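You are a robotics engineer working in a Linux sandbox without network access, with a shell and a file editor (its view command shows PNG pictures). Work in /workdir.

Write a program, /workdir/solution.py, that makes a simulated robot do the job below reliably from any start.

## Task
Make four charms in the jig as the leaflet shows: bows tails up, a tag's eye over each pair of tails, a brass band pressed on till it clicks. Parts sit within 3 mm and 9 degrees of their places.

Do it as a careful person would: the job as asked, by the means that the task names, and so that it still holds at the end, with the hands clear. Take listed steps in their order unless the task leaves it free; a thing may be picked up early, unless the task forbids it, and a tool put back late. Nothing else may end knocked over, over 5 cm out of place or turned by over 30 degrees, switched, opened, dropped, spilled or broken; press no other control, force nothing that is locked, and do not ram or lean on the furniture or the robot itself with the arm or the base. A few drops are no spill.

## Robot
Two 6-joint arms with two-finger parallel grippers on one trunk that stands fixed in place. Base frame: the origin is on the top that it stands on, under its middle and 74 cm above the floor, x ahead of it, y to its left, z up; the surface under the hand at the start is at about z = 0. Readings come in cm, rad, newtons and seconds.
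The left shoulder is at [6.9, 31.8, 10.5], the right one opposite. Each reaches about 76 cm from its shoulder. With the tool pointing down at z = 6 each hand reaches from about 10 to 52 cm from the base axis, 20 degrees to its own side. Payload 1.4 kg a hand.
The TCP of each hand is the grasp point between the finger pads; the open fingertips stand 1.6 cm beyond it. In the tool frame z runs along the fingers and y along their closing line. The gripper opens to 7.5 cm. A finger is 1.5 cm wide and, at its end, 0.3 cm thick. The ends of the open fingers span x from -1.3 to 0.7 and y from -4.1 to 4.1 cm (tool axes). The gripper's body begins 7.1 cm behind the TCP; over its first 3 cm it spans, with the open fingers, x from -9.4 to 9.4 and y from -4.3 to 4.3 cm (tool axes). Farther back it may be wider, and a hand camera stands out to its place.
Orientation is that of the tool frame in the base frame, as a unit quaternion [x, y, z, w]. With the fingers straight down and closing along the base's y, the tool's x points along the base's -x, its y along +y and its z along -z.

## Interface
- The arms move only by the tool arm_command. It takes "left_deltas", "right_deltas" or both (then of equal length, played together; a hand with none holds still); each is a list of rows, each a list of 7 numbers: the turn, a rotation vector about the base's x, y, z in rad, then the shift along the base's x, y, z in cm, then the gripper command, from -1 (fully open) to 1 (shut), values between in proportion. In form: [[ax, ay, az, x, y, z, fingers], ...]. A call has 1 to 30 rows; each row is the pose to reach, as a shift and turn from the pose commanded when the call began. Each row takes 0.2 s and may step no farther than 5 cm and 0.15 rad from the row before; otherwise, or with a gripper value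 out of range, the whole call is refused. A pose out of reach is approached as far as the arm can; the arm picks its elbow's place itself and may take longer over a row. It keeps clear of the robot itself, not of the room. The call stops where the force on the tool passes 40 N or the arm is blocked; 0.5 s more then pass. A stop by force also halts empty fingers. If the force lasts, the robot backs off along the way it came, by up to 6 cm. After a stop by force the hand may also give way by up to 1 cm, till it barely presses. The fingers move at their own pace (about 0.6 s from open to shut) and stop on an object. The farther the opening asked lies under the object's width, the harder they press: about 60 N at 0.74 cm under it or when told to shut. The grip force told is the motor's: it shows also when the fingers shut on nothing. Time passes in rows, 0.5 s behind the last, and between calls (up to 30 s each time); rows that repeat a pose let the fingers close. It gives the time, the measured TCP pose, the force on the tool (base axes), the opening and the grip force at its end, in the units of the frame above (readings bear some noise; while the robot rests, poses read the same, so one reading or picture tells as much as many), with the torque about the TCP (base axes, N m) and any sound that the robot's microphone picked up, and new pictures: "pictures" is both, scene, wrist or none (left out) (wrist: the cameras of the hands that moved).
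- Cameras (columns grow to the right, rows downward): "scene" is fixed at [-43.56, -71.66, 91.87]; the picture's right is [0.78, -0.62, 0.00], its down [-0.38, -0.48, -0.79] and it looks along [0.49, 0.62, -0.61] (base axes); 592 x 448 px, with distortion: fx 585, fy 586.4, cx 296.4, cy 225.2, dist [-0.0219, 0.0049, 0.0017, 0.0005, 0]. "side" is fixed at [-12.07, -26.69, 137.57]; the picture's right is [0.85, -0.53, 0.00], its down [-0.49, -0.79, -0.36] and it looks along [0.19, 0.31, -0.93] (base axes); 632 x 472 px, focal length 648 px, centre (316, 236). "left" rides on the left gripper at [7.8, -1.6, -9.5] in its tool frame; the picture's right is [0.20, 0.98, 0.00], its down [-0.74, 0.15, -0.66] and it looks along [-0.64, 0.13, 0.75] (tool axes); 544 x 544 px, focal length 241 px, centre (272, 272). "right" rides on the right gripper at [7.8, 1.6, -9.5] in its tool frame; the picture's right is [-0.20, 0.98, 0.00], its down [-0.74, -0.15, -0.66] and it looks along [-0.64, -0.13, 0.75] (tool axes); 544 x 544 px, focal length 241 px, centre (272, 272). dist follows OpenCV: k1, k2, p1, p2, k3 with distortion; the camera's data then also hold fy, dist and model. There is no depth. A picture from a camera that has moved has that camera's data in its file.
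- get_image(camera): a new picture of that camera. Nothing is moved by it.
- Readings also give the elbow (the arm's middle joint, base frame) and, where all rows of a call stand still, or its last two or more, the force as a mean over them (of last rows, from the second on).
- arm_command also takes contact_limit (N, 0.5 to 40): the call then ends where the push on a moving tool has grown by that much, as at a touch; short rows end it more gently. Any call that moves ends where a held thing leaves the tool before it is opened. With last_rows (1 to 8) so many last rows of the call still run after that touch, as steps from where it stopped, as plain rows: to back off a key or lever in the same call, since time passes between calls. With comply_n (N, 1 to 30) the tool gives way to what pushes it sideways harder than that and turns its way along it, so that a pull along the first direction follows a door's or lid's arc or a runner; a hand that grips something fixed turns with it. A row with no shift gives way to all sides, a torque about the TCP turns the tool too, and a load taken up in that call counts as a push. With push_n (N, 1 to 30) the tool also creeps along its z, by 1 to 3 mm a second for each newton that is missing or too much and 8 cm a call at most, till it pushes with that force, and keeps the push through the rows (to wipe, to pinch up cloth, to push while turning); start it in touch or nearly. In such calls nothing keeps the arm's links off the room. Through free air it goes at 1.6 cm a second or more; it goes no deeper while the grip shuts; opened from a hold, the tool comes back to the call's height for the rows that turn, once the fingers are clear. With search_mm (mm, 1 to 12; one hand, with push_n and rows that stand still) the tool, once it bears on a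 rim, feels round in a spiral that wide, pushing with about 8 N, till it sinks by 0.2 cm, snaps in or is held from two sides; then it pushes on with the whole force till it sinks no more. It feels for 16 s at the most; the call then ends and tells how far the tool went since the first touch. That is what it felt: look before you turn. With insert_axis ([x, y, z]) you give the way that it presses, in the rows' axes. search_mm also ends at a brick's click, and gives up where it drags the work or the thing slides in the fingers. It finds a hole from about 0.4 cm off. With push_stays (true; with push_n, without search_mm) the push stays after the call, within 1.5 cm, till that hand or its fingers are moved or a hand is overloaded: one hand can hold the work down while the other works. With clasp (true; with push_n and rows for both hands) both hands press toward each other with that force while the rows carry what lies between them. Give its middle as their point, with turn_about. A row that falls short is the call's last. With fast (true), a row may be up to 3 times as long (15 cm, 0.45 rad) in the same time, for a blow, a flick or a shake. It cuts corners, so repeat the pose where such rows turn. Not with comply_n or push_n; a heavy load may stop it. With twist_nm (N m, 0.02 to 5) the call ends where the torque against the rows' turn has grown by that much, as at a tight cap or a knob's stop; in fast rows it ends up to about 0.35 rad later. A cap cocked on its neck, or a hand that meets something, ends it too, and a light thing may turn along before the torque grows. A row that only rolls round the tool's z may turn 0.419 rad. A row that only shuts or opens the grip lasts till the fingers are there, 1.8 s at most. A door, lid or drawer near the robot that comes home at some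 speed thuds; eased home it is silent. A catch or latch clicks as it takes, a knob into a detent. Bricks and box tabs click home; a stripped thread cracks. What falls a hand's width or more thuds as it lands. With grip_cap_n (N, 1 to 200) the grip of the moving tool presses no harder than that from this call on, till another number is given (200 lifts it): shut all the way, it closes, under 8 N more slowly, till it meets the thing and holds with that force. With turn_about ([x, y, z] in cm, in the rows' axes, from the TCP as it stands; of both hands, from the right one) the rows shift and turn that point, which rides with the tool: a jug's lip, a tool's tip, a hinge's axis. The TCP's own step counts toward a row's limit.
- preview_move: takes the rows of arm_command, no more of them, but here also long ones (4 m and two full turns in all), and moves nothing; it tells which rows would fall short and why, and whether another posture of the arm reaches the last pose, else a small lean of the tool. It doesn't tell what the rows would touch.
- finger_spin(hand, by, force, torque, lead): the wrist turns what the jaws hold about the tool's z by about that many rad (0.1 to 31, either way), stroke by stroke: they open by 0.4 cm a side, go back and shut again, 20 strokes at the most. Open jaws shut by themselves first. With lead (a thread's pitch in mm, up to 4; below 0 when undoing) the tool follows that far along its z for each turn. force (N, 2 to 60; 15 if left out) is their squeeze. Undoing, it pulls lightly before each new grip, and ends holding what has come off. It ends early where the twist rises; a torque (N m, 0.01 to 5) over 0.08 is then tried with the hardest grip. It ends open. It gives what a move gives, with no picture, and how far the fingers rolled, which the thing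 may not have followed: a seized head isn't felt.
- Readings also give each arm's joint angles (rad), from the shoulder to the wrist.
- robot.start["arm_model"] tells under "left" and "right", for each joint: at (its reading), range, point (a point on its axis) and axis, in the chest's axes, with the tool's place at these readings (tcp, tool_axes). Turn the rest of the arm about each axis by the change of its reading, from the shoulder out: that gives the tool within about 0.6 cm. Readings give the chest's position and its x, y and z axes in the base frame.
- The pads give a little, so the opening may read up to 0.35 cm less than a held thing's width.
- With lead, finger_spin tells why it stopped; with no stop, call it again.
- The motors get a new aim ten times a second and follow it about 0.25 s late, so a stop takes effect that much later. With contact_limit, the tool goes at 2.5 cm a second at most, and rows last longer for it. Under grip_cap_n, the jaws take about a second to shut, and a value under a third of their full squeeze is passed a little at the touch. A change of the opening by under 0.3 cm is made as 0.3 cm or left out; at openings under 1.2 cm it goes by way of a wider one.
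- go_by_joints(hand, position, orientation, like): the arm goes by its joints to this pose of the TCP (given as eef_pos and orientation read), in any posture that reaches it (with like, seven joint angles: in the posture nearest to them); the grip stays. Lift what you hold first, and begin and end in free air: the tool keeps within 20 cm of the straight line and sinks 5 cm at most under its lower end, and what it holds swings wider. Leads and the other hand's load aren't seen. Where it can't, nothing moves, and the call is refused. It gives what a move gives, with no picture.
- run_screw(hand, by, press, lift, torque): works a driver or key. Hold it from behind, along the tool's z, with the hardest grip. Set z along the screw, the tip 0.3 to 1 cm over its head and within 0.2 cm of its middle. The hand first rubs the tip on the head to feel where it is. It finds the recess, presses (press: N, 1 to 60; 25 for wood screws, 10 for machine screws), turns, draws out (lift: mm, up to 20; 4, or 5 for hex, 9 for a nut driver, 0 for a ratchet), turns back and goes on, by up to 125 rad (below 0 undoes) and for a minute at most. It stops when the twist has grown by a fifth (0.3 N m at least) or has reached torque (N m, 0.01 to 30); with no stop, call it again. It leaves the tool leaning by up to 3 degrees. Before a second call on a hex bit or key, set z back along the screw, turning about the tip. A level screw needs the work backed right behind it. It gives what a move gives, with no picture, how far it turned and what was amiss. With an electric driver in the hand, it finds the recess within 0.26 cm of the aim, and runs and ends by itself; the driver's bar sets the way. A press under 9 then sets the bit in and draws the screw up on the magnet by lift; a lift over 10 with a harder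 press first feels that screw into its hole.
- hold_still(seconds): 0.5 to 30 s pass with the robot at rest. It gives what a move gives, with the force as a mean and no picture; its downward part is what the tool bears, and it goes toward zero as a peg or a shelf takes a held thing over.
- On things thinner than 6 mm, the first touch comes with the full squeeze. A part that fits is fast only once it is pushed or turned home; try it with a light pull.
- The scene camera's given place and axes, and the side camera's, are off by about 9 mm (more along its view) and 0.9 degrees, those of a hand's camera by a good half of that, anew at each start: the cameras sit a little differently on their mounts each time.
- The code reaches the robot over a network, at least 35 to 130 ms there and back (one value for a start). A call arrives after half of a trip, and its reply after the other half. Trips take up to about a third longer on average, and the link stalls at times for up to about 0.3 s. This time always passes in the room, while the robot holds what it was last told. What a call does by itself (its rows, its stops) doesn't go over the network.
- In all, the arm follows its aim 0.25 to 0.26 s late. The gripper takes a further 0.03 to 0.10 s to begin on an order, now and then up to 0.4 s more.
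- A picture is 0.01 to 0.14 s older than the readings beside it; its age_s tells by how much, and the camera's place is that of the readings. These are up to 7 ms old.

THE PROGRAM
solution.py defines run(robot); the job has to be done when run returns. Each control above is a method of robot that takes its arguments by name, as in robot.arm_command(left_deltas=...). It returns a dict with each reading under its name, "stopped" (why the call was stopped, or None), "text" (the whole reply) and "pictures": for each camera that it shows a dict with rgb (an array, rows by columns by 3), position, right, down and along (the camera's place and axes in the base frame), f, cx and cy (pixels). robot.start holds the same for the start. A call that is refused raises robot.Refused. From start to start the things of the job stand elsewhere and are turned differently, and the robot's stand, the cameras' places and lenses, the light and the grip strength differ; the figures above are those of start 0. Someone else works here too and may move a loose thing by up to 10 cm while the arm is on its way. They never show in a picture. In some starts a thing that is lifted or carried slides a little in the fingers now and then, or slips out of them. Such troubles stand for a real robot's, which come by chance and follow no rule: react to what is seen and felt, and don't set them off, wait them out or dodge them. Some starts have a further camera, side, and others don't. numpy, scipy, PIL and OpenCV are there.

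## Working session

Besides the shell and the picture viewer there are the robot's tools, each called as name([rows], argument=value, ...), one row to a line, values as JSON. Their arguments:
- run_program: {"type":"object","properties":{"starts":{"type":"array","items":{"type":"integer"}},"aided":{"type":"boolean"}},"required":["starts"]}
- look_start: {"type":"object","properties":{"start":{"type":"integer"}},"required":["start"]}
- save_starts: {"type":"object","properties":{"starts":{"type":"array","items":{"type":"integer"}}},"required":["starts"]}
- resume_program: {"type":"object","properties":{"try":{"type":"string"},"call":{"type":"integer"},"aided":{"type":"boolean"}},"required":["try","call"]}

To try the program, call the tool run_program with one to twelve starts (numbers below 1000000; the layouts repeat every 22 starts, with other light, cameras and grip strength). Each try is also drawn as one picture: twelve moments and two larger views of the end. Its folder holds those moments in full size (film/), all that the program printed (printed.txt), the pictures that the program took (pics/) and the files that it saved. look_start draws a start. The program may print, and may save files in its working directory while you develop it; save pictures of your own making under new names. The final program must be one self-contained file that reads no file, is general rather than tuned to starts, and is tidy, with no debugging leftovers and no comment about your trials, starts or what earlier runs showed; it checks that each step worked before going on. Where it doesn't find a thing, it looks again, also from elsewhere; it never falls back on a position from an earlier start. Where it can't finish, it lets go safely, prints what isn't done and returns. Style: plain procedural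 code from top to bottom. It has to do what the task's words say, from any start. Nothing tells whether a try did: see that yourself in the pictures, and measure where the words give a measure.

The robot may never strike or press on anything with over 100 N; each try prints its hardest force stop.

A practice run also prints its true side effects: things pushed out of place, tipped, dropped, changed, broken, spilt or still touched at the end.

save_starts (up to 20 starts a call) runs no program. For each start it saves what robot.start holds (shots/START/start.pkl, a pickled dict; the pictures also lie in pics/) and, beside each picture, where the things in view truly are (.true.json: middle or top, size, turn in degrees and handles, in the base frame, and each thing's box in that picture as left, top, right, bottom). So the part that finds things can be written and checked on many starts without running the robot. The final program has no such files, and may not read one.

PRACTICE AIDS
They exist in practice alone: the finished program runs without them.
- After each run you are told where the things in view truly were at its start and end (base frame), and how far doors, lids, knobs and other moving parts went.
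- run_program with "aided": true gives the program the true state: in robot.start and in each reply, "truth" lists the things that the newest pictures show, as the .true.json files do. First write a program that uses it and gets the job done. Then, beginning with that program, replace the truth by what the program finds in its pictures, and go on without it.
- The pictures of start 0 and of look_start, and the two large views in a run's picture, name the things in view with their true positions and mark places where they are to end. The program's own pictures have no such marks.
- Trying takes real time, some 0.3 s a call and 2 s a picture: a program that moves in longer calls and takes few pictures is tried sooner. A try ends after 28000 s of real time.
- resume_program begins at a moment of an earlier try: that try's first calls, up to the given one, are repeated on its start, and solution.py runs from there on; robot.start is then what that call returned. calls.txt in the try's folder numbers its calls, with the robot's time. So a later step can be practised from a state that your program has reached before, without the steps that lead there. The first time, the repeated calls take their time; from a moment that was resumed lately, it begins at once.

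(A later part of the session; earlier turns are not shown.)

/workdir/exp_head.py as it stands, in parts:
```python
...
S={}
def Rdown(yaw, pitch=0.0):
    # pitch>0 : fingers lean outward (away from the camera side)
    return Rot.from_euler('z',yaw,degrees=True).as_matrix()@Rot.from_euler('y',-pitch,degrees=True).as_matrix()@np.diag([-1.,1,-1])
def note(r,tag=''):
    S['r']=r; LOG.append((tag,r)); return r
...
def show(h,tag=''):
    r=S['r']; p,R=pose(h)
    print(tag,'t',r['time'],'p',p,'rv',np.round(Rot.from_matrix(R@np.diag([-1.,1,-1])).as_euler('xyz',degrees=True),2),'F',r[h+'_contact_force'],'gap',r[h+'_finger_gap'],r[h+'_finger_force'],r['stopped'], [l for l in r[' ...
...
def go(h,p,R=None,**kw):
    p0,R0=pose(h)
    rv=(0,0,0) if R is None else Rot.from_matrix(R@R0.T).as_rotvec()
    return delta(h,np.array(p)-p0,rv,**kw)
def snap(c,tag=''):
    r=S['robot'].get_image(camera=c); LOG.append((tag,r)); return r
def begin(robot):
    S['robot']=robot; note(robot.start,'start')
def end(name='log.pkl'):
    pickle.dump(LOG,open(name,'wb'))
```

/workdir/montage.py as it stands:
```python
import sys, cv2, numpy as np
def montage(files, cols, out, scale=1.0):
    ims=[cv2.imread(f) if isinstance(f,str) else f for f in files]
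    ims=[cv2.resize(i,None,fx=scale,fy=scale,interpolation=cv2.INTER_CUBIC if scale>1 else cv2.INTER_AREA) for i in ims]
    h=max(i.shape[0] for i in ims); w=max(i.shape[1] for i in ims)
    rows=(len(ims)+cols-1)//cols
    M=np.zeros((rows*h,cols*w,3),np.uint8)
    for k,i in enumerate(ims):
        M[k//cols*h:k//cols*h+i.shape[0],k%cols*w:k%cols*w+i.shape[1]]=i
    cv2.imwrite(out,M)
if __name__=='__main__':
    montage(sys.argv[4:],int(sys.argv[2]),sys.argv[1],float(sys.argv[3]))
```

```bash
cd /workdir; ls runs/004_start9 runs/004_start9/pics; cut -c1-150 runs/004_start9/printed.txt | sed 's/\["left joints.*//' | head -100; head -5 runs/004_start9/calls.txt | cut -c1-300
```

```text
runs/004_start9:
calls.txt
film
film.png
log.pkl
pics
printed.txt
solution.py

runs/004_start9/pics:
000_left.json
000_left.png
000_right.json
000_right.png
000_scene.json
000_scene.png
000_side.json
000_side.png
003_left.json
003_left.png
007_left.json
007_left.png
010_left.json
010_left.png
014_left.json
014_left.png
017_left.json
017_left.png
021_left.json
021_left.png
082_left.json
082_left.png
085_left.json
085_left.png
089_left.json
089_left.png
['Refused', 'start']
jig14 1 [24, 20, 14] t 1.4 p [24.19 19.87 14.06] rv [-0.34 -0.13 -4.93] F [0.9, 0.0, 0.0] gap 7.51 0.1 None 
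jig14 2 t 2.3 p [23.98 19.97 13.94] rv [ 0.01 -0.11 -5.04] F [2.0, -0.1, 0.8] gap 7.51 0.0 None 
jig14 3 t 3.1 p [23.82 20.07 13.96] rv [ 0.1   0.35 -4.93] F [-0.2, 1.4, -1.5] gap 7.51 0.0 None 
dict_keys(['stopped', 'text', 'time', 'left_eef_pos', 'left_orientation', 'left_contact_force', 'left_torque', 'left_finger_gap', 'left_finger_force',
time: 3.1
left_eef_pos: [23.82, 20.07, 13.96]
left_orientation: [0.043, 0.999, 0.001, -0.003]
left_contact_force: [-0.2, 1.4, -1.5]
left_torque: [-0.01, -0.02, 0.01]
left_finger_gap: 7.51
left_finger_force: 0.0
left_joint angles: [0.435, -0.096, 0.0, 1.861, 1.384, 1.571, 0.349]
left_elbow: [5.49, 30.18, 36.81]
right_eef_pos: [39.72, -29.64, 12.38]
right_orientation: [-0.001, 1.0, 0.002, -0.009]
right_contact_force: [-0.2, 0.0, 0.2]
right_torque: [-0.01, 0.0, 0.0]
right_finger_gap: 7.51
right_finger_force: 0.0
right_joint angles: [0.007, 0.447, 0.0, 1.283, 1.428, 1.567, 0.007]
right_elbow: [19.39, -29.9, 34.32]
left joints allow a turn about the tool's z of: [2.618, -1.745]
chest position: [0.01, 0.01, 10.48]
chest axes: [[1.0, 0.0, 0.0], [0.0, 1.0, 0.0], [0.0, 0.0, 1.0]]
jig8 1 [24, 14, 8] t 4.3 p [24.06 14.17  8.42] rv [-0.1  -0.35 -5.04] F [-0.4, -0.1, 0.8] gap 7.51 0.0 None 
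jig8 2 t 5.2 p [23.96 13.99  7.91] rv [ 0.    0.   -5.04] F [0.0, 0.4, 1.2] gap 7.51 0.1 None 
jig8 3 t 6.0 p [23.96 14.    7.91] rv [ 0.11  0.01 -5.04] F [0.3, 0.4, 0.0] gap 7.51 0.0 None 
jig5 1 [24, 14, 5.5] t 6.9 p [23.94 13.94  5.52] rv [ 0.11  0.01 -5.04] F [1.2, -0.5, 0.4] gap 7.51 0.1 None 
jig5 2 t 7.8 p [23.98 13.96  5.5 ] rv [ 0.11  0.   -4.93] F [-0.7, 0.3, 0.5] gap 7.51 0.1 None 
jig5 3 t 8.6 p [24.01 14.    5.5 ] rv [ 0.11  0.   -4.93] F [-0.6, -0.6, 0.3] gap 7.51 0.0 None 
jig5c 1 [24, 14, 5.5] t 10.0 p [24.07 14.01  5.39] rv [-0.1  -0.23 -5.16] F [-0.3, -1.0, 0.7] gap 0.0 42.0 None 
jig5c 2 t 10.8 p [23.94 14.07  5.39] rv [-0.13  0.34 -5.16] F [-0.8, 0.4, -0.2] gap 0.0 41.7 None 
jig5c 3 t 11.6 p [23.95 14.05  5.43] rv [-0.01  0.34 -4.93] F [-1.2, 0.9, -1.2] gap 0.0 42.2 None 
bow12 1 [25, 42, 12] t 14.4 p [25.08 41.85 12.02] rv [ 0.41 -0.61 33.97] F [-3.0, -3.1, -2.3] gap 7.51 0.1 None 
bow12 2 t 15.2 p [25.07 42.   11.99] rv [-3.000e-02 -1.100e-01  3.397e+01] F [-1.1, -1.1, -0.2] gap 7.51 0.0 None 
bow12 3 t 16.1 p [24.96 41.97 12.01] rv [ 0.13  0.44 33.97] F [-0.9, -0.7, -0.8] gap 7.51 0.1 None 
bow7 1 [27.7, 42.4, 7.5] t 17.1 p [27.77 42.83  7.82] rv [-0.14 -0.08 34.3 ] F [-2.0, 0.9, 0.1] gap 7.51 0.0 None 
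bow7 2 t 18.0 p [27.67 42.31  7.17] rv [-0.15  0.29 33.72] F [2.1, 2.3, 0.3] gap 7.51 0.0 None 
bow7 3 t 18.8 p [27.6  42.29  7.35] rv [-0.08  0.14 34.08] F [0.9, 0.9, -0.8] gap 7.51 0.1 None 
jig14 1 [24, 20, 14] t 21.1 p [24.09 19.97 14.13] rv [-0.1  -0.23 -4.81] F [-1.6, 2.4, -2.7] gap 7.51 0.0 None 
jig14 2 t 21.9 p [24.08 19.87 14.13] rv [-0.21 -0.35 -4.81] F [1.4, 1.3, 2.0] gap 7.51 0.0 None 
jig14 3 t 22.8 p [24.09 19.92 14.11] rv [-0.22 -0.12 -5.04] F [1.0, -0.1, 0.5] gap 7.51 0.1 None 
small 0 1 t 23.6 p [24.13 20.   14.09] rv [-0.22 -0.12 -5.04] F [-0.9, 0.2, -0.3] gap 7.51 0.0 None 
small 0 1 t 24.4 p [24.13 19.99 14.03] rv [-0.11 -0.01 -5.16] F [-0.5, 1.2, 0.2] gap 7.51 0.0 None 
small 0 1 t 25.3 p [24.13 19.99 14.03] rv [-0.11 -0.01 -5.16] F [-0.7, -0.3, -0.6] gap 7.51 0.1 None 
small 0 1 t 26.2 p [24.2  19.98 13.96] rv [-0.01  0.23 -5.04] F [0.1, -0.2, -0.5] gap 7.51 0.0 None 
small 0 1 t 27.0 p [24.3  19.88 13.92] rv [-0.02  0.34 -5.27] F [1.3, -0.7, 1.3] gap 7.51 0.0 None 
small 0 1 t 27.8 p [24.33 19.97 13.94] rv [-0.02  0.34 -5.16] F [-1.7, -0.2, -0.5] gap 7.51 0.0 None 
small 0 1 t 28.7 p [24.4  19.94 13.9 ] rv [-0.02  0.46 -5.16] F [-1.2, 0.5, -0.6] gap 7.51 0.1 None 
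small 0 1 t 29.5 p [24.45 19.92 13.88] rv [ 0.09  0.46 -5.16] F [-1.1, -0.1, -0.4] gap 7.51 0.1 None 
small 0 -1 t 30.4 p [24.49 19.93 13.94] rv [-0.02  0.34 -5.16] F [-1.1, 0.1, -1.3] gap 7.51 0.1 None 
small 0 -1 t 31.2 p [24.47 19.91 13.94] rv [-0.02  0.34 -5.16] F [3.3, -1.2, 1.7] gap 7.51 0.0 None 
small 0 -1 t 32.0 p [24.45 19.91 13.94] rv [-0.02  0.34 -5.27] F [0.4, -0.5, 1.3] gap 7.51 0.0 None 
small 0 -1 t 32.9 p [24.35 19.94 13.94] rv [-0.02  0.34 -5.27] F [1.8, -1.8, 0.6] gap 7.51 0.1 None 
small 0 -1 t 33.7 p [24.24 19.94 13.94] rv [-0.02  0.34 -5.39] F [2.4, -0.8, 1.1] gap 7.51 0.1 None 
small 0 -1 t 34.6 p [24.22 19.94 13.95] rv [-0.02  0.34 -5.27] F [0.2, 0.2, -0.4] gap 7.51 0.0 None 
small 0 -1 t 35.4 p [24.13 19.95 13.98] rv [-0.01  0.23 -5.27] F [1.6, 0.2, -0.5] gap 7.51 0.0 None 
small 0 -1 t 36.2 p [24.04 20.   13.97] rv [-0.01  0.23 -5.16] F [1.2, -0.1, 1.8] gap 7.51 0.0 None 
small 1 1 t 37.1 p [24.01 20.05 13.97] rv [-0.01  0.23 -5.16] F [0.7, -0.4, 1.3] gap 7.51 0.0 None 
small 1 1 t 37.9 p [24.01 20.13 13.98] rv [-0.01  0.23 -5.16] F [0.5, -2.3, 0.6] gap 7.51 0.1 None 
small 1 1 t 38.8 p [24.01 20.17 13.97] rv [-0.01  0.23 -5.16] F [1.0, -1.2, 0.1] gap 7.51 0.0 None 
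small 1 1 t 39.6 p [24.02 20.22 13.95] rv [-0.01  0.23 -5.16] F [1.1, -0.4, 1.2] gap 7.51 0.1 None 
small 1 1 t 40.4 p [23.91 20.37 13.91] rv [-0.01  0.23 -5.16] F [0.8, -0.9, 1.4] gap 7.51 0.1 None 
small 1 1 t 41.3 p [23.97 20.5  13.93] rv [-0.01  0.23 -5.16] F [1.3, -0.2, 0.8] gap 7.51 0.1 None 
small 1 1 t 42.1 p [23.95 20.55 13.93] rv [-0.01  0.23 -5.16] F [1.4, -1.9, 1.0] gap 7.51 0.1 None 
small 1 1 t 42.9 p [23.94 20.65 13.91] rv [-0.01  0.23 -5.27] F [1.2, -0.9, 0.9] gap 7.51 0.2 None 
small 1 -1 t 43.8 p [23.93 20.62 13.91] rv [-0.01  0.23 -5.27] F [0.2, 0.1, 0.6] gap 7.51 0.0 None 
small 1 -1 t 44.6 p [23.91 20.54 13.91] rv [-0.01  0.23 -5.39] F [-1.4, 0.4, -1.5] gap 7.51 0.0 None 
small 1 -1 t 45.5 p [23.88 20.57 13.92] rv [-0.02  0.34 -5.39] F [-0.8, 0.7, -1.6] gap 7.51 0.0 None 
small 1 -1 t 46.3 p [23.87 20.44 13.95] rv [-0.01  0.23 -5.27] F [-2.6, 2.0, -1.5] gap 7.51 0.1 None 
small 1 -1 t 47.1 p [23.84 20.31 13.96] rv [-0.01  0.23 -5.27] F [-3.0, 2.4, -1.8] gap 7.51 0.0 None 
small 1 -1 t 48.0 p [23.83 20.19 14.  ] rv [-0.01  0.23 -5.16] F [0.2, -0.5, 0.5] gap 7.51 0.0 None 
small 1 -1 t 48.8 p [23.81 20.13 13.97] rv [-0.01  0.23 -5.16] F [-0.8, 0.4, 0.3] gap 7.51 0.0 None 
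small 1 -1 t 49.7 p [23.76 20.04 13.97] rv [-0.01  0.23 -5.27] F [-0.3, 0.9, -0.8] gap 7.51 0.1 None 
small 2 1 t 50.5 p [23.77 20.03 14.01] rv [-0.01  0.23 -5.27] F [-0.6, 0.9, -1.0] gap 7.51 0.0 None 
small 2 1 t 51.3 p [23.81 19.99 14.07] rv [-0.01  0.23 -5.27] F [-0.4, 0.8, -1.1] gap 7.51 0.0 None 
small 2 1 t 52.2 p [23.92 19.99 14.22] rv [-0.12  0.11 -5.16] F [-0.6, 0.7, -0.3] gap 7.51 0.1 None 
small 2 1 t 53.0 p [23.87 20.   14.23] rv [-0.01  0.23 -5.16] F [-1.1, -0.2, -1.7] gap 7.51 0.0 None 
small 2 1 t 53.9 p [23.86 19.98 14.37] rv [-0.01  0.23 -5.27] F [0.2, 0.7, -1.6] gap 7.51 0.1 None 
small 2 1 t 54.7 p [23.87 20.02 14.46] rv [-0.01  0.23 -5.16] F [-0.9, 0.6, -0.7] gap 7.51 0.0 None 
small 2 1 t 55.5 p [23.84 20.01 14.54] rv [-0.01  0.23 -5.27] F [-0.8, -0.2, -1.3] gap 7.51 0.1 None 
small 2 1 t 56.4 p [23.85 20.07 14.69] rv [-0.01  0.23 -5.16] F [-1.4, 0.2, -1.7] gap 7.51 0.0 None 
small 2 -1 t 57.2 p [23.9  20.09 14.68] rv [-0.01  0.11 -5.04] F [-1.9, 0.8, -2.4] gap 7.51 0.0 None 
small 2 -1 t 58.0 p [23.88 19.99 14.67] rv [-0.12  0.11 -5.27] F [1.2, 0.0, 2.1] gap 7.51 0.1 None 
small 2 -1 t 58.9 p [23.87 20.   14.59] rv [-0.01  0.11 -5.27] F [0.6, 0.3, 1.0] gap 7.51 0.0 None 
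small 2 -1 t 59.7 p [23.87 20.   14.48] rv [-0.01  0.11 -5.27] F [-0.2, 0.7, 0.6] gap 7.51 0.1 None 
small 2 -1 t 60.6 p [23.96 20.04 14.39] rv [-0.11 -0.01 -5.16] F [-0.4, -0.6, 0.8] gap 7.51 0.0 None 
small 2 -1 t 61.4 p [23.94 20.   14.34] rv [-0.11 -0.01 -5.16] F [-0.1, -0.3, 0.6] gap 7.51 0.2 None 
small 2 -1 t 62.3 p [23.92 19.98 14.18] rv [-0.12  0.11 -5.16] F [-0.1, 0.2, 0.9] gap 7.51 0.0 None 
small 2 -1 t 63.1 p [23.9  19.99 14.11] rv [-0.01  0.11 -5.27] F [-0.4, 0.0, 0.6] gap 7.51 0.1 None 
dict_keys(['stopped', 'text', 'taken', 'truth', 'pictures']) taken
tag12 1 [15, -12, 12] t 66.3 p [ 15.13 -11.65  11.91] rv [-0.34  0.01  2.98] F [-2.3, 8.9, -3.4] gap 7.51 0.0 None 
tag12 2 t 67.1 p [ 15.05 -11.75  11.99] rv [-0.34  0.01  2.75] F [-1.0, 2.9, -2.3] gap 7.51 0.1 None ['left hand out of reach, approached as far as th
tag12 3 t 68.0 p [ 14.99 -11.94  11.87] rv [-0.57  0.02  3.32] F [0.7, -2.5, 2.1] gap 7.51 0.1 None 
tag5 1 [12.6, -8.6, 5] t 69.2 p [12.64 -8.8   4.82] rv [0.81 0.21 3.32] F [2.3, -5.9, 0.1] gap 7.51 0.1 None 
tag5 2 t 70.1 p [12.51 -8.52  4.89] rv [ 0.34 -0.01  2.86] F [1.0, -2.5, 0.8] gap 7.51 0.0 None 
tag5 3 t 70.9 p [12.51 -8.5   4.9 ] rv [ 0.46 -0.01  2.86] F [-0.4, 1.0, -1.3] gap 7.51 0.1 None 
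real 193.57738089561462
1 1.4 s arm_command
2 2.3 s arm_command
3 3.1 s arm_command
4 4.3 s arm_command
5 5.2 s arm_command
```

```bash
cd /workdir; python3 montage.py v/a.png 3 1.2 runs/004_start9/pics/{003,007,010,014,017,021}_left.png; python3 montage.py v/b.png 2 1.5 runs/004_start9/pics/{085,089}_left.png
```

```text
(no output)
```

View /workdir/v/a.png

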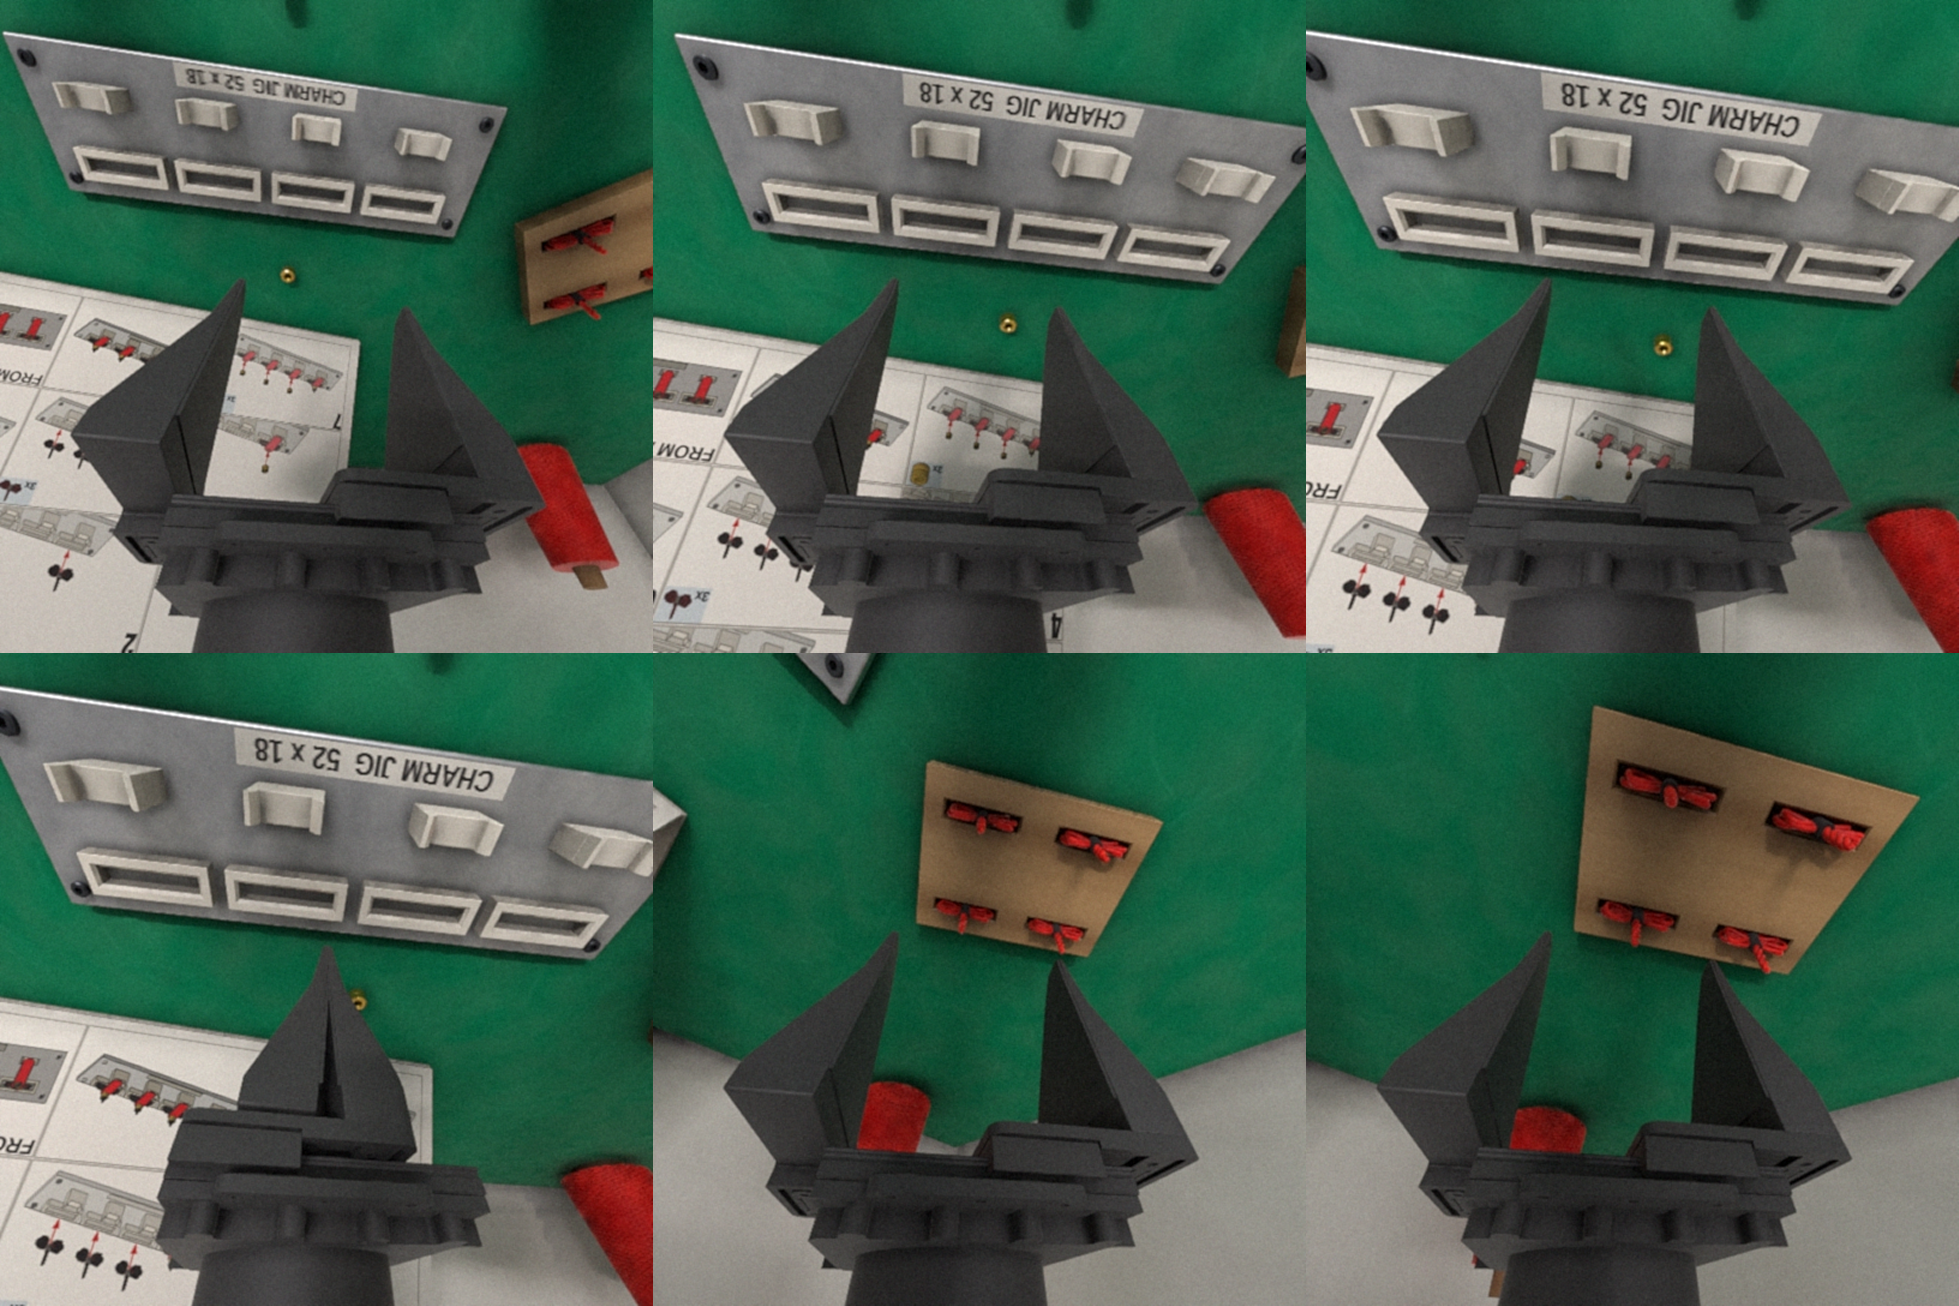

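View /workdir/v/b.png

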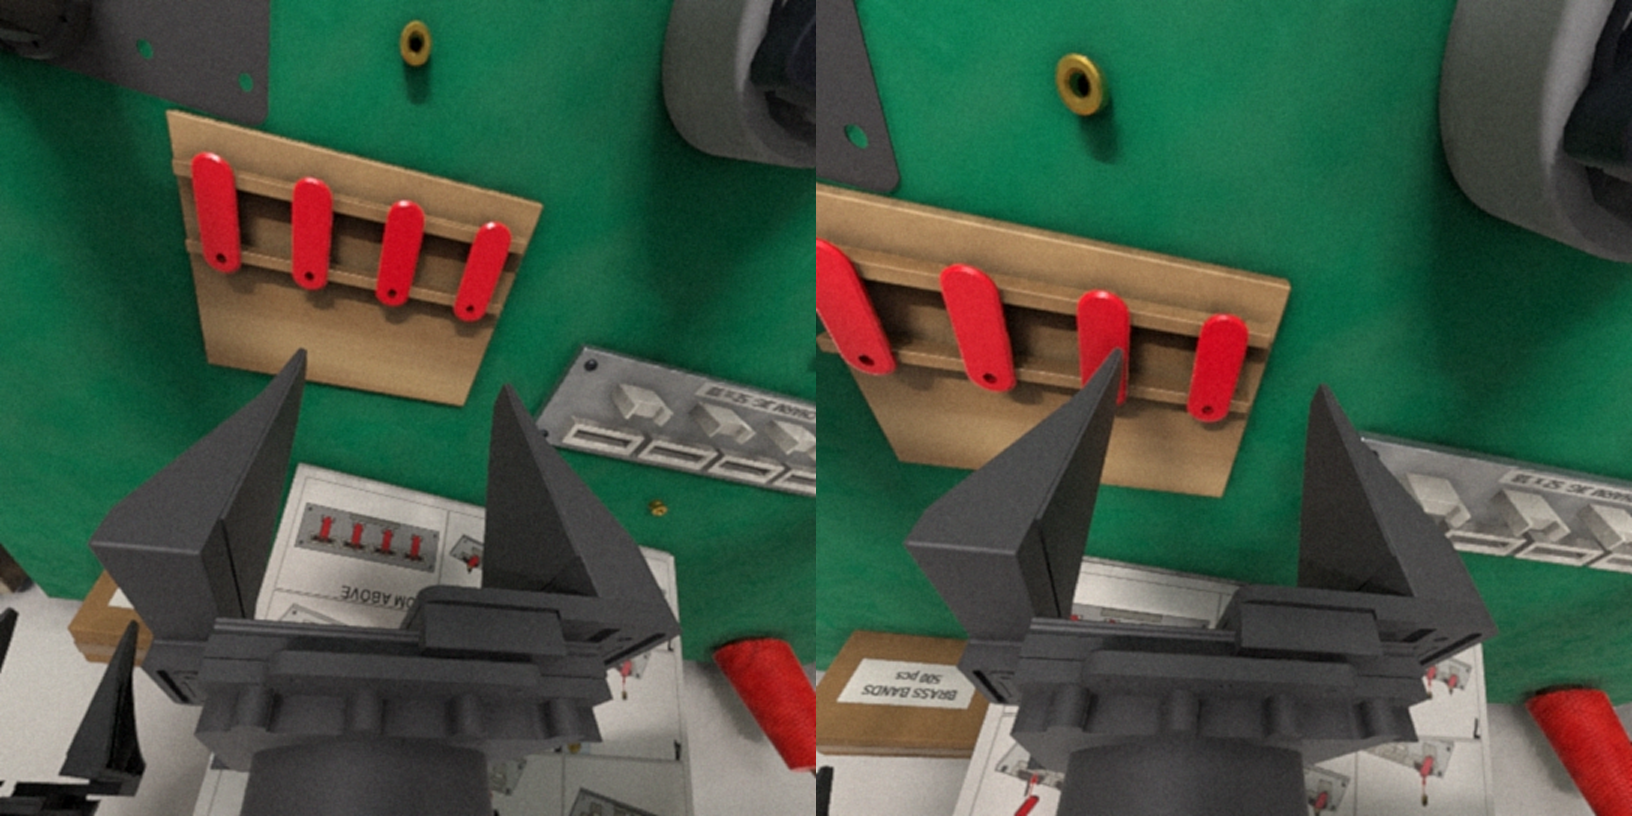

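```bash
cd /workdir; cat > kin.py <<'E'
import numpy as np
from scipy.spatial.transform import Rotation as Rot
IDX=[0,1,3,4,5,6]
class Kin:
    def __init__(s,start,h):
        m=start['arm_model'][h]; c=np.array(start['chest position'])
        c=np.array([0,0,10.5])
        s.q0=np.array(m['at'])[IDX]; s.lim=np.array(m['range'])[IDX]
        s.pt=np.array(m['point'])[IDX]+c; s.ax=np.array(m['axis'])[IDX]; s.ax/=np.linalg.norm(s.ax,axis=1)[:,None]
        s.p=np.array(m['tcp'])+c; s.R=Rot.from_matrix(np.array(m['tool_axes']).T).as_matrix()
    def fk(s,q,full=False):
        R=np.eye(3); t=np.zeros(3); P=[];A=[]
        for i in range(6):
            P.append(R@s.pt[i]+t); A.append(R@s.ax[i])
            r=Rot.from_rotvec(s.ax[i]*(q[i]-s.q0[i])).as_matrix()
            t=t+R@(s.pt[i]-r@s.pt[i]); R=R@r
        p=R@s.p+t
        if full: return p,R@s.R,np.array(P),np.array(A)
        return p,R@s.R
    def jac(s,q):
        p,R,P,A=s.fk(q,True)
        return p,R,np.vstack([np.cross(A,p-P).T,A.T])
    def ik(s,p,R,q=None,clip=True):
        q=s.q0.copy() if q is None else np.array(q,float)
        for it in range(100):
            p0,R0,J=s.jac(q)
            e=np.r_[p-p0,20*Rot.from_matrix(R@R0.T).as_rotvec()]; J[3:]*=20
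            if np.linalg.norm(e)<1e-4: break
            d=np.linalg.solve(J.T@J+0.5*np.eye(6),J.T@e)
            d*=min(1,0.3/np.abs(d).max()); q+=d
            if clip: q=np.clip(q,s.lim[:,0],s.lim[:,1])
        return q,np.linalg.norm(e)
E
python3 -c "
import pickle,numpy as np
from kin import *
np.set_printoptions(precision=3,suppress=True,linewidth=160)
L=pickle.load(open('runs/004_start9/log.pkl','rb'))
K=Kin(L[0][1],'left')
print(K.fk(np.zeros(6),True))
q0=None
for i,(t,r) in enumerate(L):
    if 'left_eef_pos' not in r: continue
    q=np.array(r['left_joint angles'])[IDX]; p,R=K.fk(q)
    if i>=21 and i<=70:
        if q0 is None: q0=q; pc=p.copy(); Rc=R
        else:
            k=(i-22)//8; pc[k//2]+=0.1*(1-2*(k%2))
        qc,_=K.ik(pc,Rc,q0)
        print(i,np.round((q-q0)*1000),np.round((qc-q0)*1000),p-r['left_eef_pos'])
print(L[3][1]['truth'][:2])
"
```

```text
(array([ 6.397, 13.366, 68.799]), array([[ 1., -0.,  0.],
       [ 0., -0., -1.],
       [ 0.,  1., -0.]]), array([[ 6.   , 30.   ,  6.41 ],
       [ 8.   , 29.996, 10.5  ],
       [ 7.998, 30.001, 36.908],
       [ 2.003, 29.993, 61.409],
       [-1.952, 30.004, 68.804],
       [ 1.998, 26.468, 68.805]]), array([[ 0.,  0., -1.],
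       [-0.,  1.,  0.],
       [-0.,  1.,  0.],
       [-0.,  1., -0.],
       [-1., -0., -0.],
       [-0.,  1.,  0.]]))
21 [0. 0. 0. 0. 0. 0.] [0. 0. 0. 0. 0. 0.] [-0.021  0.006  0.007]
22 [-4.  2.  0.  0.  0. -2.] [-2.  3. -3. -0. -0. -2.] [-0.014  0.004 -0.01 ]
23 [-4.  5.  0.  0.  0. -4.] [-3.  7. -6. -1. -0. -3.] [-0.003  0.018 -0.006]
24 [-4.  5.  0.  0.  0. -4.] [-5. 10. -9. -1. -0. -5.] [-0.003  0.018 -0.006]
25 [-4. 10. -2.  0.  0. -4.] [ -7.  14. -12.  -1.  -0.  -7.] [-0.016  0.002  0.013]
26 [-2. 17. -5.  0.  0. -6.] [ -8.  17. -16.  -2.  -0.  -8.] [-0.051  0.035 -0.016]
27 [-6. 17. -5.  0.  0. -7.] [-10.  21. -19.  -2.  -0. -10.] [-0.04   0.023 -0.036]
28 [-6. 21. -9.  0.  0. -7.] [-12.  24. -22.  -2.  -0. -12.] [-0.015  0.009  0.012]
29 [ -6.  24. -11.   0.   0.  -7.] [-13.  28. -25.  -2.  -0. -13.] [-0.014  0.005  0.017]
30 [ -6.  24. -12.   0.   0.  -7.] [-12.  24. -22.  -2.  -0. -12.] [-0.033 -0.014 -0.022]
31 [ -6.  23. -12.   0.   0.  -7.] [-10.  21. -19.  -2.  -0. -10.] [-0.016  0.007 -0.003]
32 [ -4.  23. -11.   0.   0.  -7.] [ -8.  17. -16.  -2.  -0.  -8.] [-0.037 -0.02  -0.024]
33 [-6. 17. -7.  0.  0. -7.] [ -7.  14. -12.  -1.  -0.  -7.] [-0.019  0.034  0.006]
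34 [-2. 14. -4.  0.  0. -7.] [-5. 10. -9. -1. -0. -5.] [-0.021 -0.007 -0.   ]
35 [-2. 14. -4.  1.  0. -6.] [-3.  7. -6. -1. -0. -3.] [-0.023 -0.001 -0.006]
36 [-2.  9.  0.  0.  0. -4.] [-2.  3. -3. -0. -0. -2.] [-0.011  0.016 -0.03 ]
37 [-2.  3.  3.  0.  0. -4.] [0. 0. 0. 0. 0. 0.] [-0.002  0.003  0.028]
38 [-4.  2.  5.  0.  0. -4.] [-4. -2.  1.  0. -0. -4.] [0.004 0.01  0.005]
39 [-6.  2.  7.  0.  0. -7.] [-7. -3.  3.  0. -0. -7.] [-0.017 -0.002 -0.047]
40 [-7.  2.  7.  0.  0. -9.] [-11.  -5.   4.   1.  -0. -11.] [-0.006 -0.015 -0.037]
41 [ -9.   0.   7.   0.   0. -11.] [-15.  -6.   6.   1.  -0. -15.] [-0.002 -0.017  0.02 ]
42 [-14.  -5.  14.   0.   0. -16.] [-19.  -8.   7.   1.  -0. -19.] [-0.003  0.017  0.005]
43 [-20.  -5.  14.   0.   0. -21.] [-22.  -9.   8.   1.  -0. -22.] [-0.004  0.017 -0.015]
44 [-20.  -7.  16.   0.   0. -23.] [-26. -11.  10.   1.  -0. -26.] [-0.031 -0.003 -0.021]
45 [-23.  -9.  17.   0.   0. -27.] [-30. -12.  11.   1.  -0. -30.] [-0.018 -0.02   0.015]
46 [-21.  -9.  17.   0.   0. -27.] [-26. -11.  10.   1.  -0. -26.] [-0.027 -0.026  0.015]
47 [-20.  -7.  16.   0.   0. -25.] [-22.  -9.   8.   1.  -0. -22.] [ 0.01   0.015 -0.001]
48 [-20.  -9.  16.   1.   0. -25.] [-19.  -8.   7.   1.  -0. -19.] [ 0.012 -0.002  0.03 ]
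49 [-14.  -7.  14.   1.   0. -18.] [-15.  -6.   6.   1.  -0. -15.] [ 0.01  -0.032  0.006]
50 [ -9.  -7.  14.   0.   0. -13.] [-11.  -5.   4.   1.  -0. -11.] [ 0.011 -0.023 -0.009]
51 [-4. -5. 12.  1.  0. -7.] [-7. -3.  3.  0. -0. -7.] [-0.004 -0.03  -0.039]
52 [-2. -5. 12.  1.  0. -4.] [-4. -2.  1.  0. -0. -4.] [-0.005 -0.019 -0.009]
53 [ 1. -5. 12.  1.  0.  0.] [0. 0. 0. 0. 0. 0.] [ 0.014  0.    -0.009]
54 [ 1. -5.  9.  3.  0.  0.] [-0.  0. -4.  4. -0. -0.] [0.022 0.002 0.022]
55 [ 1. -3.  5.  5.  0.  0.] [-0.  0. -8.  8. -0. -0.] [0.027 0.021 0.018]
56 [ 0.  0. -2.  8.  0. -2.] [ -0.   1. -13.  12.  -0.  -0.] [ 0.016  0.006 -0.028]
57 [ 1.  0. -2. 10.  0.  0.] [ -0.   1. -17.  16.  -0.   0.] [ 0.012 -0.01  -0.029]
58 [ 1.  0. -7. 15.  0. -2.] [ -0.   1. -21.  20.  -0.   0.] [ 0.016  0.022 -0.043]
59 [  1.   0. -11.  19.   0.  -2.] [ -0.   2. -25.  24.  -0.   0.] [ 0.    -0.016 -0.033]
60 [  1.   0. -16.  24.   0.  -2.] [ -0.   2. -29.  28.  -0.   0.] [ 0.022 -0.002  0.013]
61 [  0.   0. -21.  29.   0.  -2.] [ -0.   2. -34.  32.  -0.   0.] [ 0.014 -0.04  -0.011]
62 [ -2.   0. -21.  27.   0.  -2.] [ -0.   2. -29.  28.  -0.   0.] [ 0.028 -0.045 -0.01 ]
63 [  1.   0. -19.  27.   0.   0.] [ -0.   2. -25.  24.  -0.   0.] [-0.023  0.012 -0.041]
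64 [  1.   0. -16.  24.   0.   0.] [ -0.   1. -21.  20.  -0.   0.] [-0.008 -0.001 -0.037]
65 [  1.   0. -12.  20.   0.   0.] [ -0.   1. -17.  16.  -0.   0.] [-0.002 -0.004 -0.028]
66 [ 0.  0. -9. 15.  0. -2.] [ -0.   1. -13.  12.  -0.  -0.] [-0.033 -0.039 -0.021]
67 [ 1.  0. -7. 14.  0.  0.] [-0.  0. -8.  8. -0. -0.] [-0.043 -0.017 -0.018]
68 [1. 0. 0. 7. 0. 0.] [-0.  0. -4.  4. -0. -0.] [-0.014 -0.001 -0.034]
69 [1. 0. 2. 5. 0. 0.] [0. 0. 0. 0. 0. 0.] [ 0.009 -0.013 -0.014]
[{'name': 'stiff-tailed bow', 'centre': [18.4, 44.8, 2.8], 'size': [4.6, 0.8, 4.0], 'yaw': -56.0, 'tilt': 0, 'foot_top_z': [0.8, 4.8]}, {'name': 'blank tag', 'centre': [12.6, -8.6, 2.0], 'size': [5.2, 1.8, 0.3], 'yaw': 3.0, 'tilt': 0, 'foot_top_z': [1.8, 2.1]}]
```

```bash
cd /workdir; cat >> exp_head.py <<'E'
E
cat > exp_plan.py <<'E'
CAM={'left':np.array([7.8,-1.6,-9.5]),'right':np.array([7.8,1.6,-9.5])}
def joints(h): return np.array(S['r'][h+'_joint angles'])[IDX]
def kin(h):
    if 'K'+h not in S: S['K'+h]=Kin(S['robot'].start,h)
    return S['K'+h]
def seed(K,p):
    b=K.pt[0]; a=np.arctan2(p[1]-b[1],p[0]-b[0])*K.ax[0][2]
    return np.array([a,0.45,1.3,1.3,1.57,0])
def jgo(h,p,R,g=None,tag='',**kw):
    K=kin(h); q0=joints(h); q1,e=K.ik(np.array(p,float),R,seed(K,p))
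    if e>0.1: print('unreachable',tag,p,e); return None
    p0,R0=K.fk(q0)
    n=1
    while True:
        P=[K.fk(q0+(q1-q0)*k/n) for k in range(n+1)]
        if all(np.linalg.norm(P[k+1][0]-P[k][0])<4.5 and Rot.from_matrix(P[k+1][1]@P[k][1].T).magnitude()<0.14 for k in range(n)): break
        n+=1
    if g is None: g=S.get('g'+h,-1)
    S['g'+h]=g
    rows=[[float(v) for v in list(Rot.from_matrix(Rk@R0.T).as_rotvec())+list(pk-p0)+[g]] for pk,Rk in P[1:]]
    t=time.time()
    r=note(S['robot'].arm_command(**{h+'_deltas':rows},**kw),tag)
    S['dt']=time.time()-t
    return r
def view(h,T,d,az,pitch,off=12):
    R=Rdown(az,pitch); ray=R@np.array([-np.sin(np.radians(off)),0,np.cos(np.radians(off))])
    c=np.array(T)-d*ray
    return c-R@CAM[h],R
E
python3 - <<'E'
import pickle
exec(open('exp_head.py').read()); exec(open('kin.py').read()); exec(open('exp_plan.py').read())
np.set_printoptions(precision=2,suppress=True,linewidth=160)
st=pickle.load(open('shots/18/start.pkl','rb'))
def tr(h,T,d,az,pitch):
    K=Kin(st,h); p,R=view(h,T,d,az,pitch); q,e=K.ik(p,R,seed(K,p)); print(h,T,az,pitch,p,q,round(e,2),K.fk(q,True)[2][3:,2], (p+R@CAM[h]))
for az in (70,40,100): 
  for pi in (45,60,70): tr('right',[17.7,29.4,3],6,az,pi)
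for az in (-60,-30,-90): 
  for pi in (45,60): tr('left',[34.2,-18.1,2],6,az,pi)
for az in (-60,-40): 
  for pi in (45,60): tr('left',[22,-3,2],7,az,pi)
E
python3 montage.py v/a.png 1 2 shots/18/pics/000_side.png
```

```text
right [17.7, 29.4, 3] 70 45 [21.67 35.62  5.07] [1.35 1.36 0.1  0.88 1.66 0.09] 1.88 [24.46 22.12 16.84] [15.98 24.67  6.27]
right [17.7, 29.4, 3] 70 60 [21.4  34.89  6.86] [1.36 0.93 1.02 0.15 1.69 0.07] 0.0 [22.71 22.4  17.22] [15.75 24.04  4.85]
right [17.7, 29.4, 3] 70 70 [21.14 34.17  7.92] [ 1.37  0.81  1.34 -0.23  1.71  0.05] 0.0 [20.3  21.44 16.53] [15.67 23.82  3.84]
right [17.7, 29.4, 3] 40 45 [24.24 32.8   5.07] [1.37 1.34 0.13 0.99 2.02 0.5 ] 2.13 [24.96 21.73 16.78] [13.85 26.17  6.27]
right [17.7, 29.4, 3] 40 60 [23.65 32.3   6.86] [1.42 0.99 0.88 0.35 2.18 0.41] 0.0 [23.5  22.12 17.22] [13.33 25.73  4.85]
right [17.7, 29.4, 3] 40 70 [23.06 31.81  7.92] [ 1.45  0.87  1.21 -0.04  2.27  0.31] 0.0 [21.05 21.27 16.53] [13.15 25.58  3.84]
right [17.7, 29.4, 3] 100 45 [18.03 36.77  5.07] [ 1.34  1.37  0.1   0.9   1.29 -0.29] 2.81 [24.29 21.74 16.56] [18.57 24.44  6.27]
right [17.7, 29.4, 3] 100 60 [18.16 36.    6.86] [ 1.31  1.01  0.86  0.27  1.2  -0.23] 0.0 [22.96 22.32 17.22] [18.69 23.78  4.85]
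right [17.7, 29.4, 3] 100 70 [18.29 35.25  7.92] [ 1.29  0.88  1.21 -0.13  1.15 -0.17] 0.0 [20.52 21.4  16.53] [18.73 23.55  3.84]
left [34.2, -18.1, 2] -60 45 [ 39.19 -23.54   4.07] [ 1.01  0.98  0.87  0.5   1.55 -0.03] 0.0 [24.17 21.73 16.44] [ 31.68 -13.74   5.27]
left [34.2, -18.1, 2] -60 60 [ 38.8  -22.86   5.86] [ 1.01  0.74  1.41 -0.05  1.54 -0.02] 0.0 [21.68 21.4  16.21] [ 31.35 -13.16   3.85]
left [34.2, -18.1, 2] -30 45 [ 41.24 -20.31   4.07] [1.03 0.96 0.9  0.57 1.92 0.37] 0.0 [24.5  21.54 16.44] [ 29.84 -15.58   5.27]
left [34.2, -18.1, 2] -30 60 [ 40.56 -19.92   5.86] [1.07 0.74 1.38 0.04 2.04 0.3 ] 0.0 [22.12 21.26 16.21] [ 29.26 -15.25   3.85]
left [34.2, -18.1, 2] -90 45 [ 35.8  -25.3    4.07] [ 1.    1.09  0.64  0.71  1.18 -0.42] 0.0 [24.59 21.48 16.44] [ 34.2  -13.07   5.27]
left [34.2, -18.1, 2] -90 60 [ 35.8  -24.52   5.86] [ 0.96  0.82  1.24  0.12  1.05 -0.34] 0.0 [22.25 21.21 16.21] [ 34.2  -12.39   3.85]
left [22, -3, 2] -60 45 [26.57 -7.71  4.61] [1.08 0.18 2.12 0.06 1.59 0.02] 0.0 [24.71 22.27 16.98] [19.06  2.08  5.81]
left [22, -3, 2] -60 60 [26.12 -6.94  6.17] [ 1.08  0.04  2.4  -0.35  1.6   0.02] 0.0 [21.99 21.71 16.52] [18.67  2.77  4.16]
left [22, -3, 2] -40 45 [27.9  -5.86  4.61] [1.1  0.17 2.12 0.11 1.85 0.3 ] 0.0 [24.93 22.15 16.98] [17.5   0.77  5.81]
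left [22, -3, 2] -40 60 [27.22 -5.29  6.17] [ 1.16  0.04  2.39 -0.28  1.97  0.25] 0.0 [22.3  21.61 16.52] [16.9   1.28  4.16]
```

View /workdir/v/a.png

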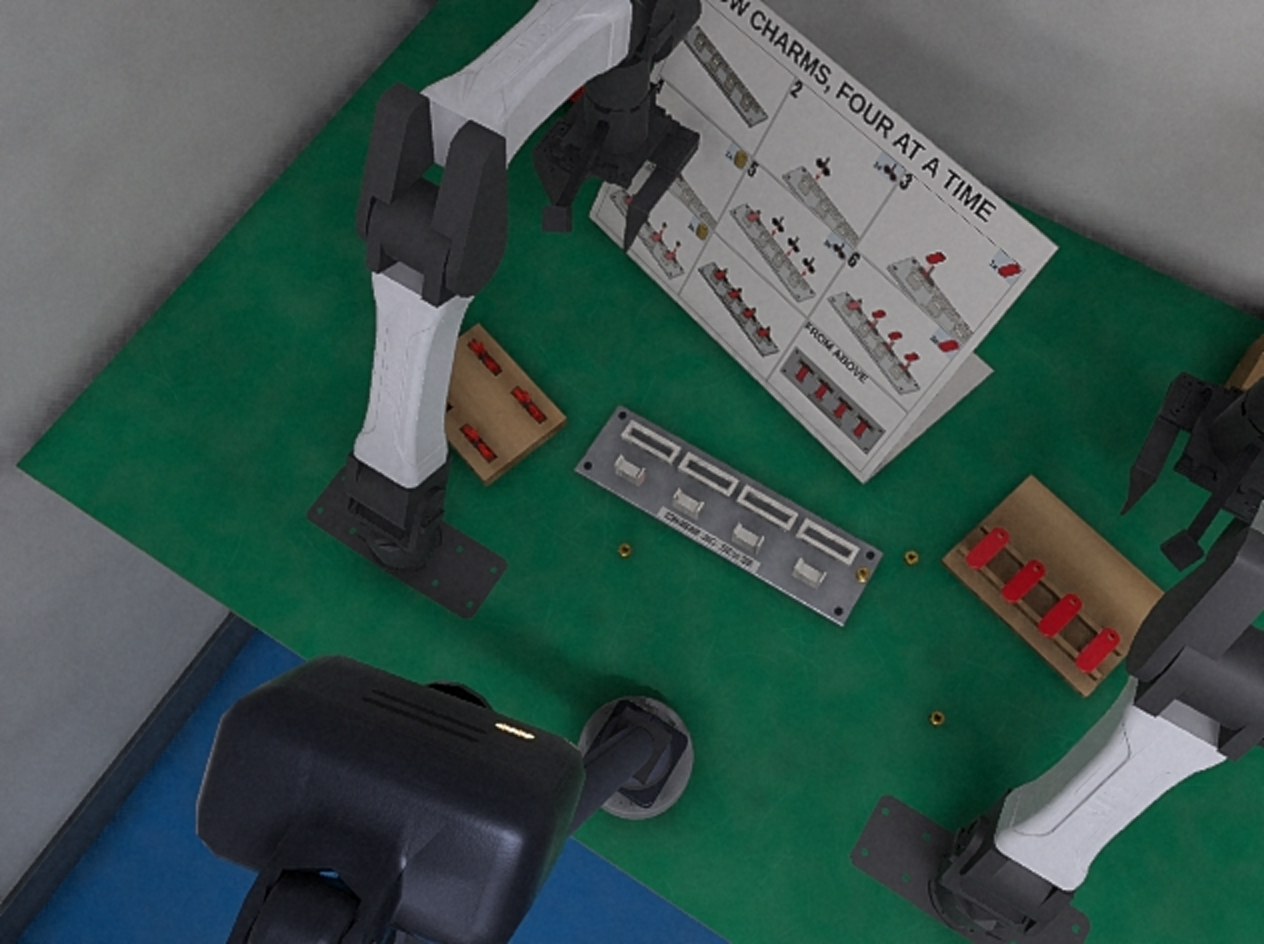

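```bash
cd /workdir; cat > geo.py <<'E'
import numpy as np, cv2
def back(pic,uv,z):
    uv=np.atleast_2d(np.array(uv,float))
    n=(uv-[pic['cx'],pic['cy']])/[pic['f'],pic.get('fy',pic['f'])]
    d=n[:,:1]*pic['right']+n[:,1:]*pic['down']+pic['along']
    return pic['position']+d*((z-pic['position'][2])/d[:,2])[:,None]
E
python3 -c "
import pickle;from geo import *
st=pickle.load(open('shots/18/start.pkl','rb'))
print(back(st['pictures']['side'],np.array([(617,404),(883,553),(845,627),(574,470),(828,542),(810,572),(925/1,557)])/2,0.8))"
cat > e2.py <<'E'
def run(robot):
    begin(robot)
    def shot(h,p,R,tag,**kw):
        if jgo(h,p,R,tag=tag+'_m',**kw) is None: return
        t=time.time(); go(h,p,R,tag=tag,pictures='wrist'); show(h,tag); print('dt',S['dt'],time.time()-t)
    def close(h,T,d,az,pitch,tag):
        p,R=view(h,T,d,az,pitch)
        jgo(h,p+[0,0,4],R); shot(h,p,R,tag); jgo(h,p+[0,0,5],R)
    jgo('left',[25,35,16],Rdown(0)); jgo('right',[22,-50,16],Rdown(-50))
    h='left'
    k=0
    for p,yaw,pi in [([27,4,16],-8,0),([27,4,9],-8,0),([29,-3,7],-50,10),([28,12,7],20,0),([28,-3,5],-8,0),([30,2,6],-8,0),([30,4,9],-30,25),([24,4,9],-8,-10),([22,4,9],-100,0)]:
        shot(h,p,Rdown(yaw,pi),'jig%d'%k); k+=1
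    jgo(h,[28,-5,14],Rdown(-60,45))
    close(h,[25.5,-5,2],7,-60,50,'jigc')
    close(h,[25.9,-9.2,1.3],5,-50,45,'bandc')
    close(h,[30,-12.4,.5],6,-40,50,'bandc2')
    close(h,[35.5,-18.5,2],5,-60,45,'tagc')
    close(h,[35.5,-18.5,2],6,-95,60,'tagc2')
    shot(h,[38,-19,6],Rdown(-16),'tagd')
    jgo(h,[30,0,16],Rdown(-40))
    # look at the other gripper
    jgo('right',[25,-22,12],Rdown(0),g=0.4)
    shot(h,[24,-10,14],Rdown(-70,50),'grip1')
    shot('right',[25,-22,12],Rdown(90),'grip2r'); snap('left','grip2')
    shot('right',[25,-22,12],Rdown(110),'grip3r',g=0.7); snap('left','grip3')
    jgo(h,[25,20,18],Rdown(-30)); jgo(h,[15,55,18],Rdown(70))
    h='right'
    jgo(h,[22,0,18],Rdown(60,20),g=-1); jgo(h,[22,25,16],Rdown(70,50))
    close(h,[17.7,29.4,3],6,70,62,'bowc')
    close(h,[23.8,27.5,3],5.5,35,62,'bowc2')
    close(h,[23.8,27.5,3],5.5,105,60,'bowc3')
    end()
E
cat exp_head.py kin.py exp_plan.py e2.py > solution.py
```

```text
[[ 28.81685209  20.03137456   0.8       ]
 [ 29.11465499 -10.35732665   0.8       ]
 [ 20.67377388 -10.70252385   0.8       ]
 [ 20.36157573  19.713595     0.8       ]
 [ 27.25488326  -5.32429788   0.8       ]
 [ 23.65115526  -5.3114074    0.8       ]
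 [ 30.92495773 -13.97402      0.8       ]]
```

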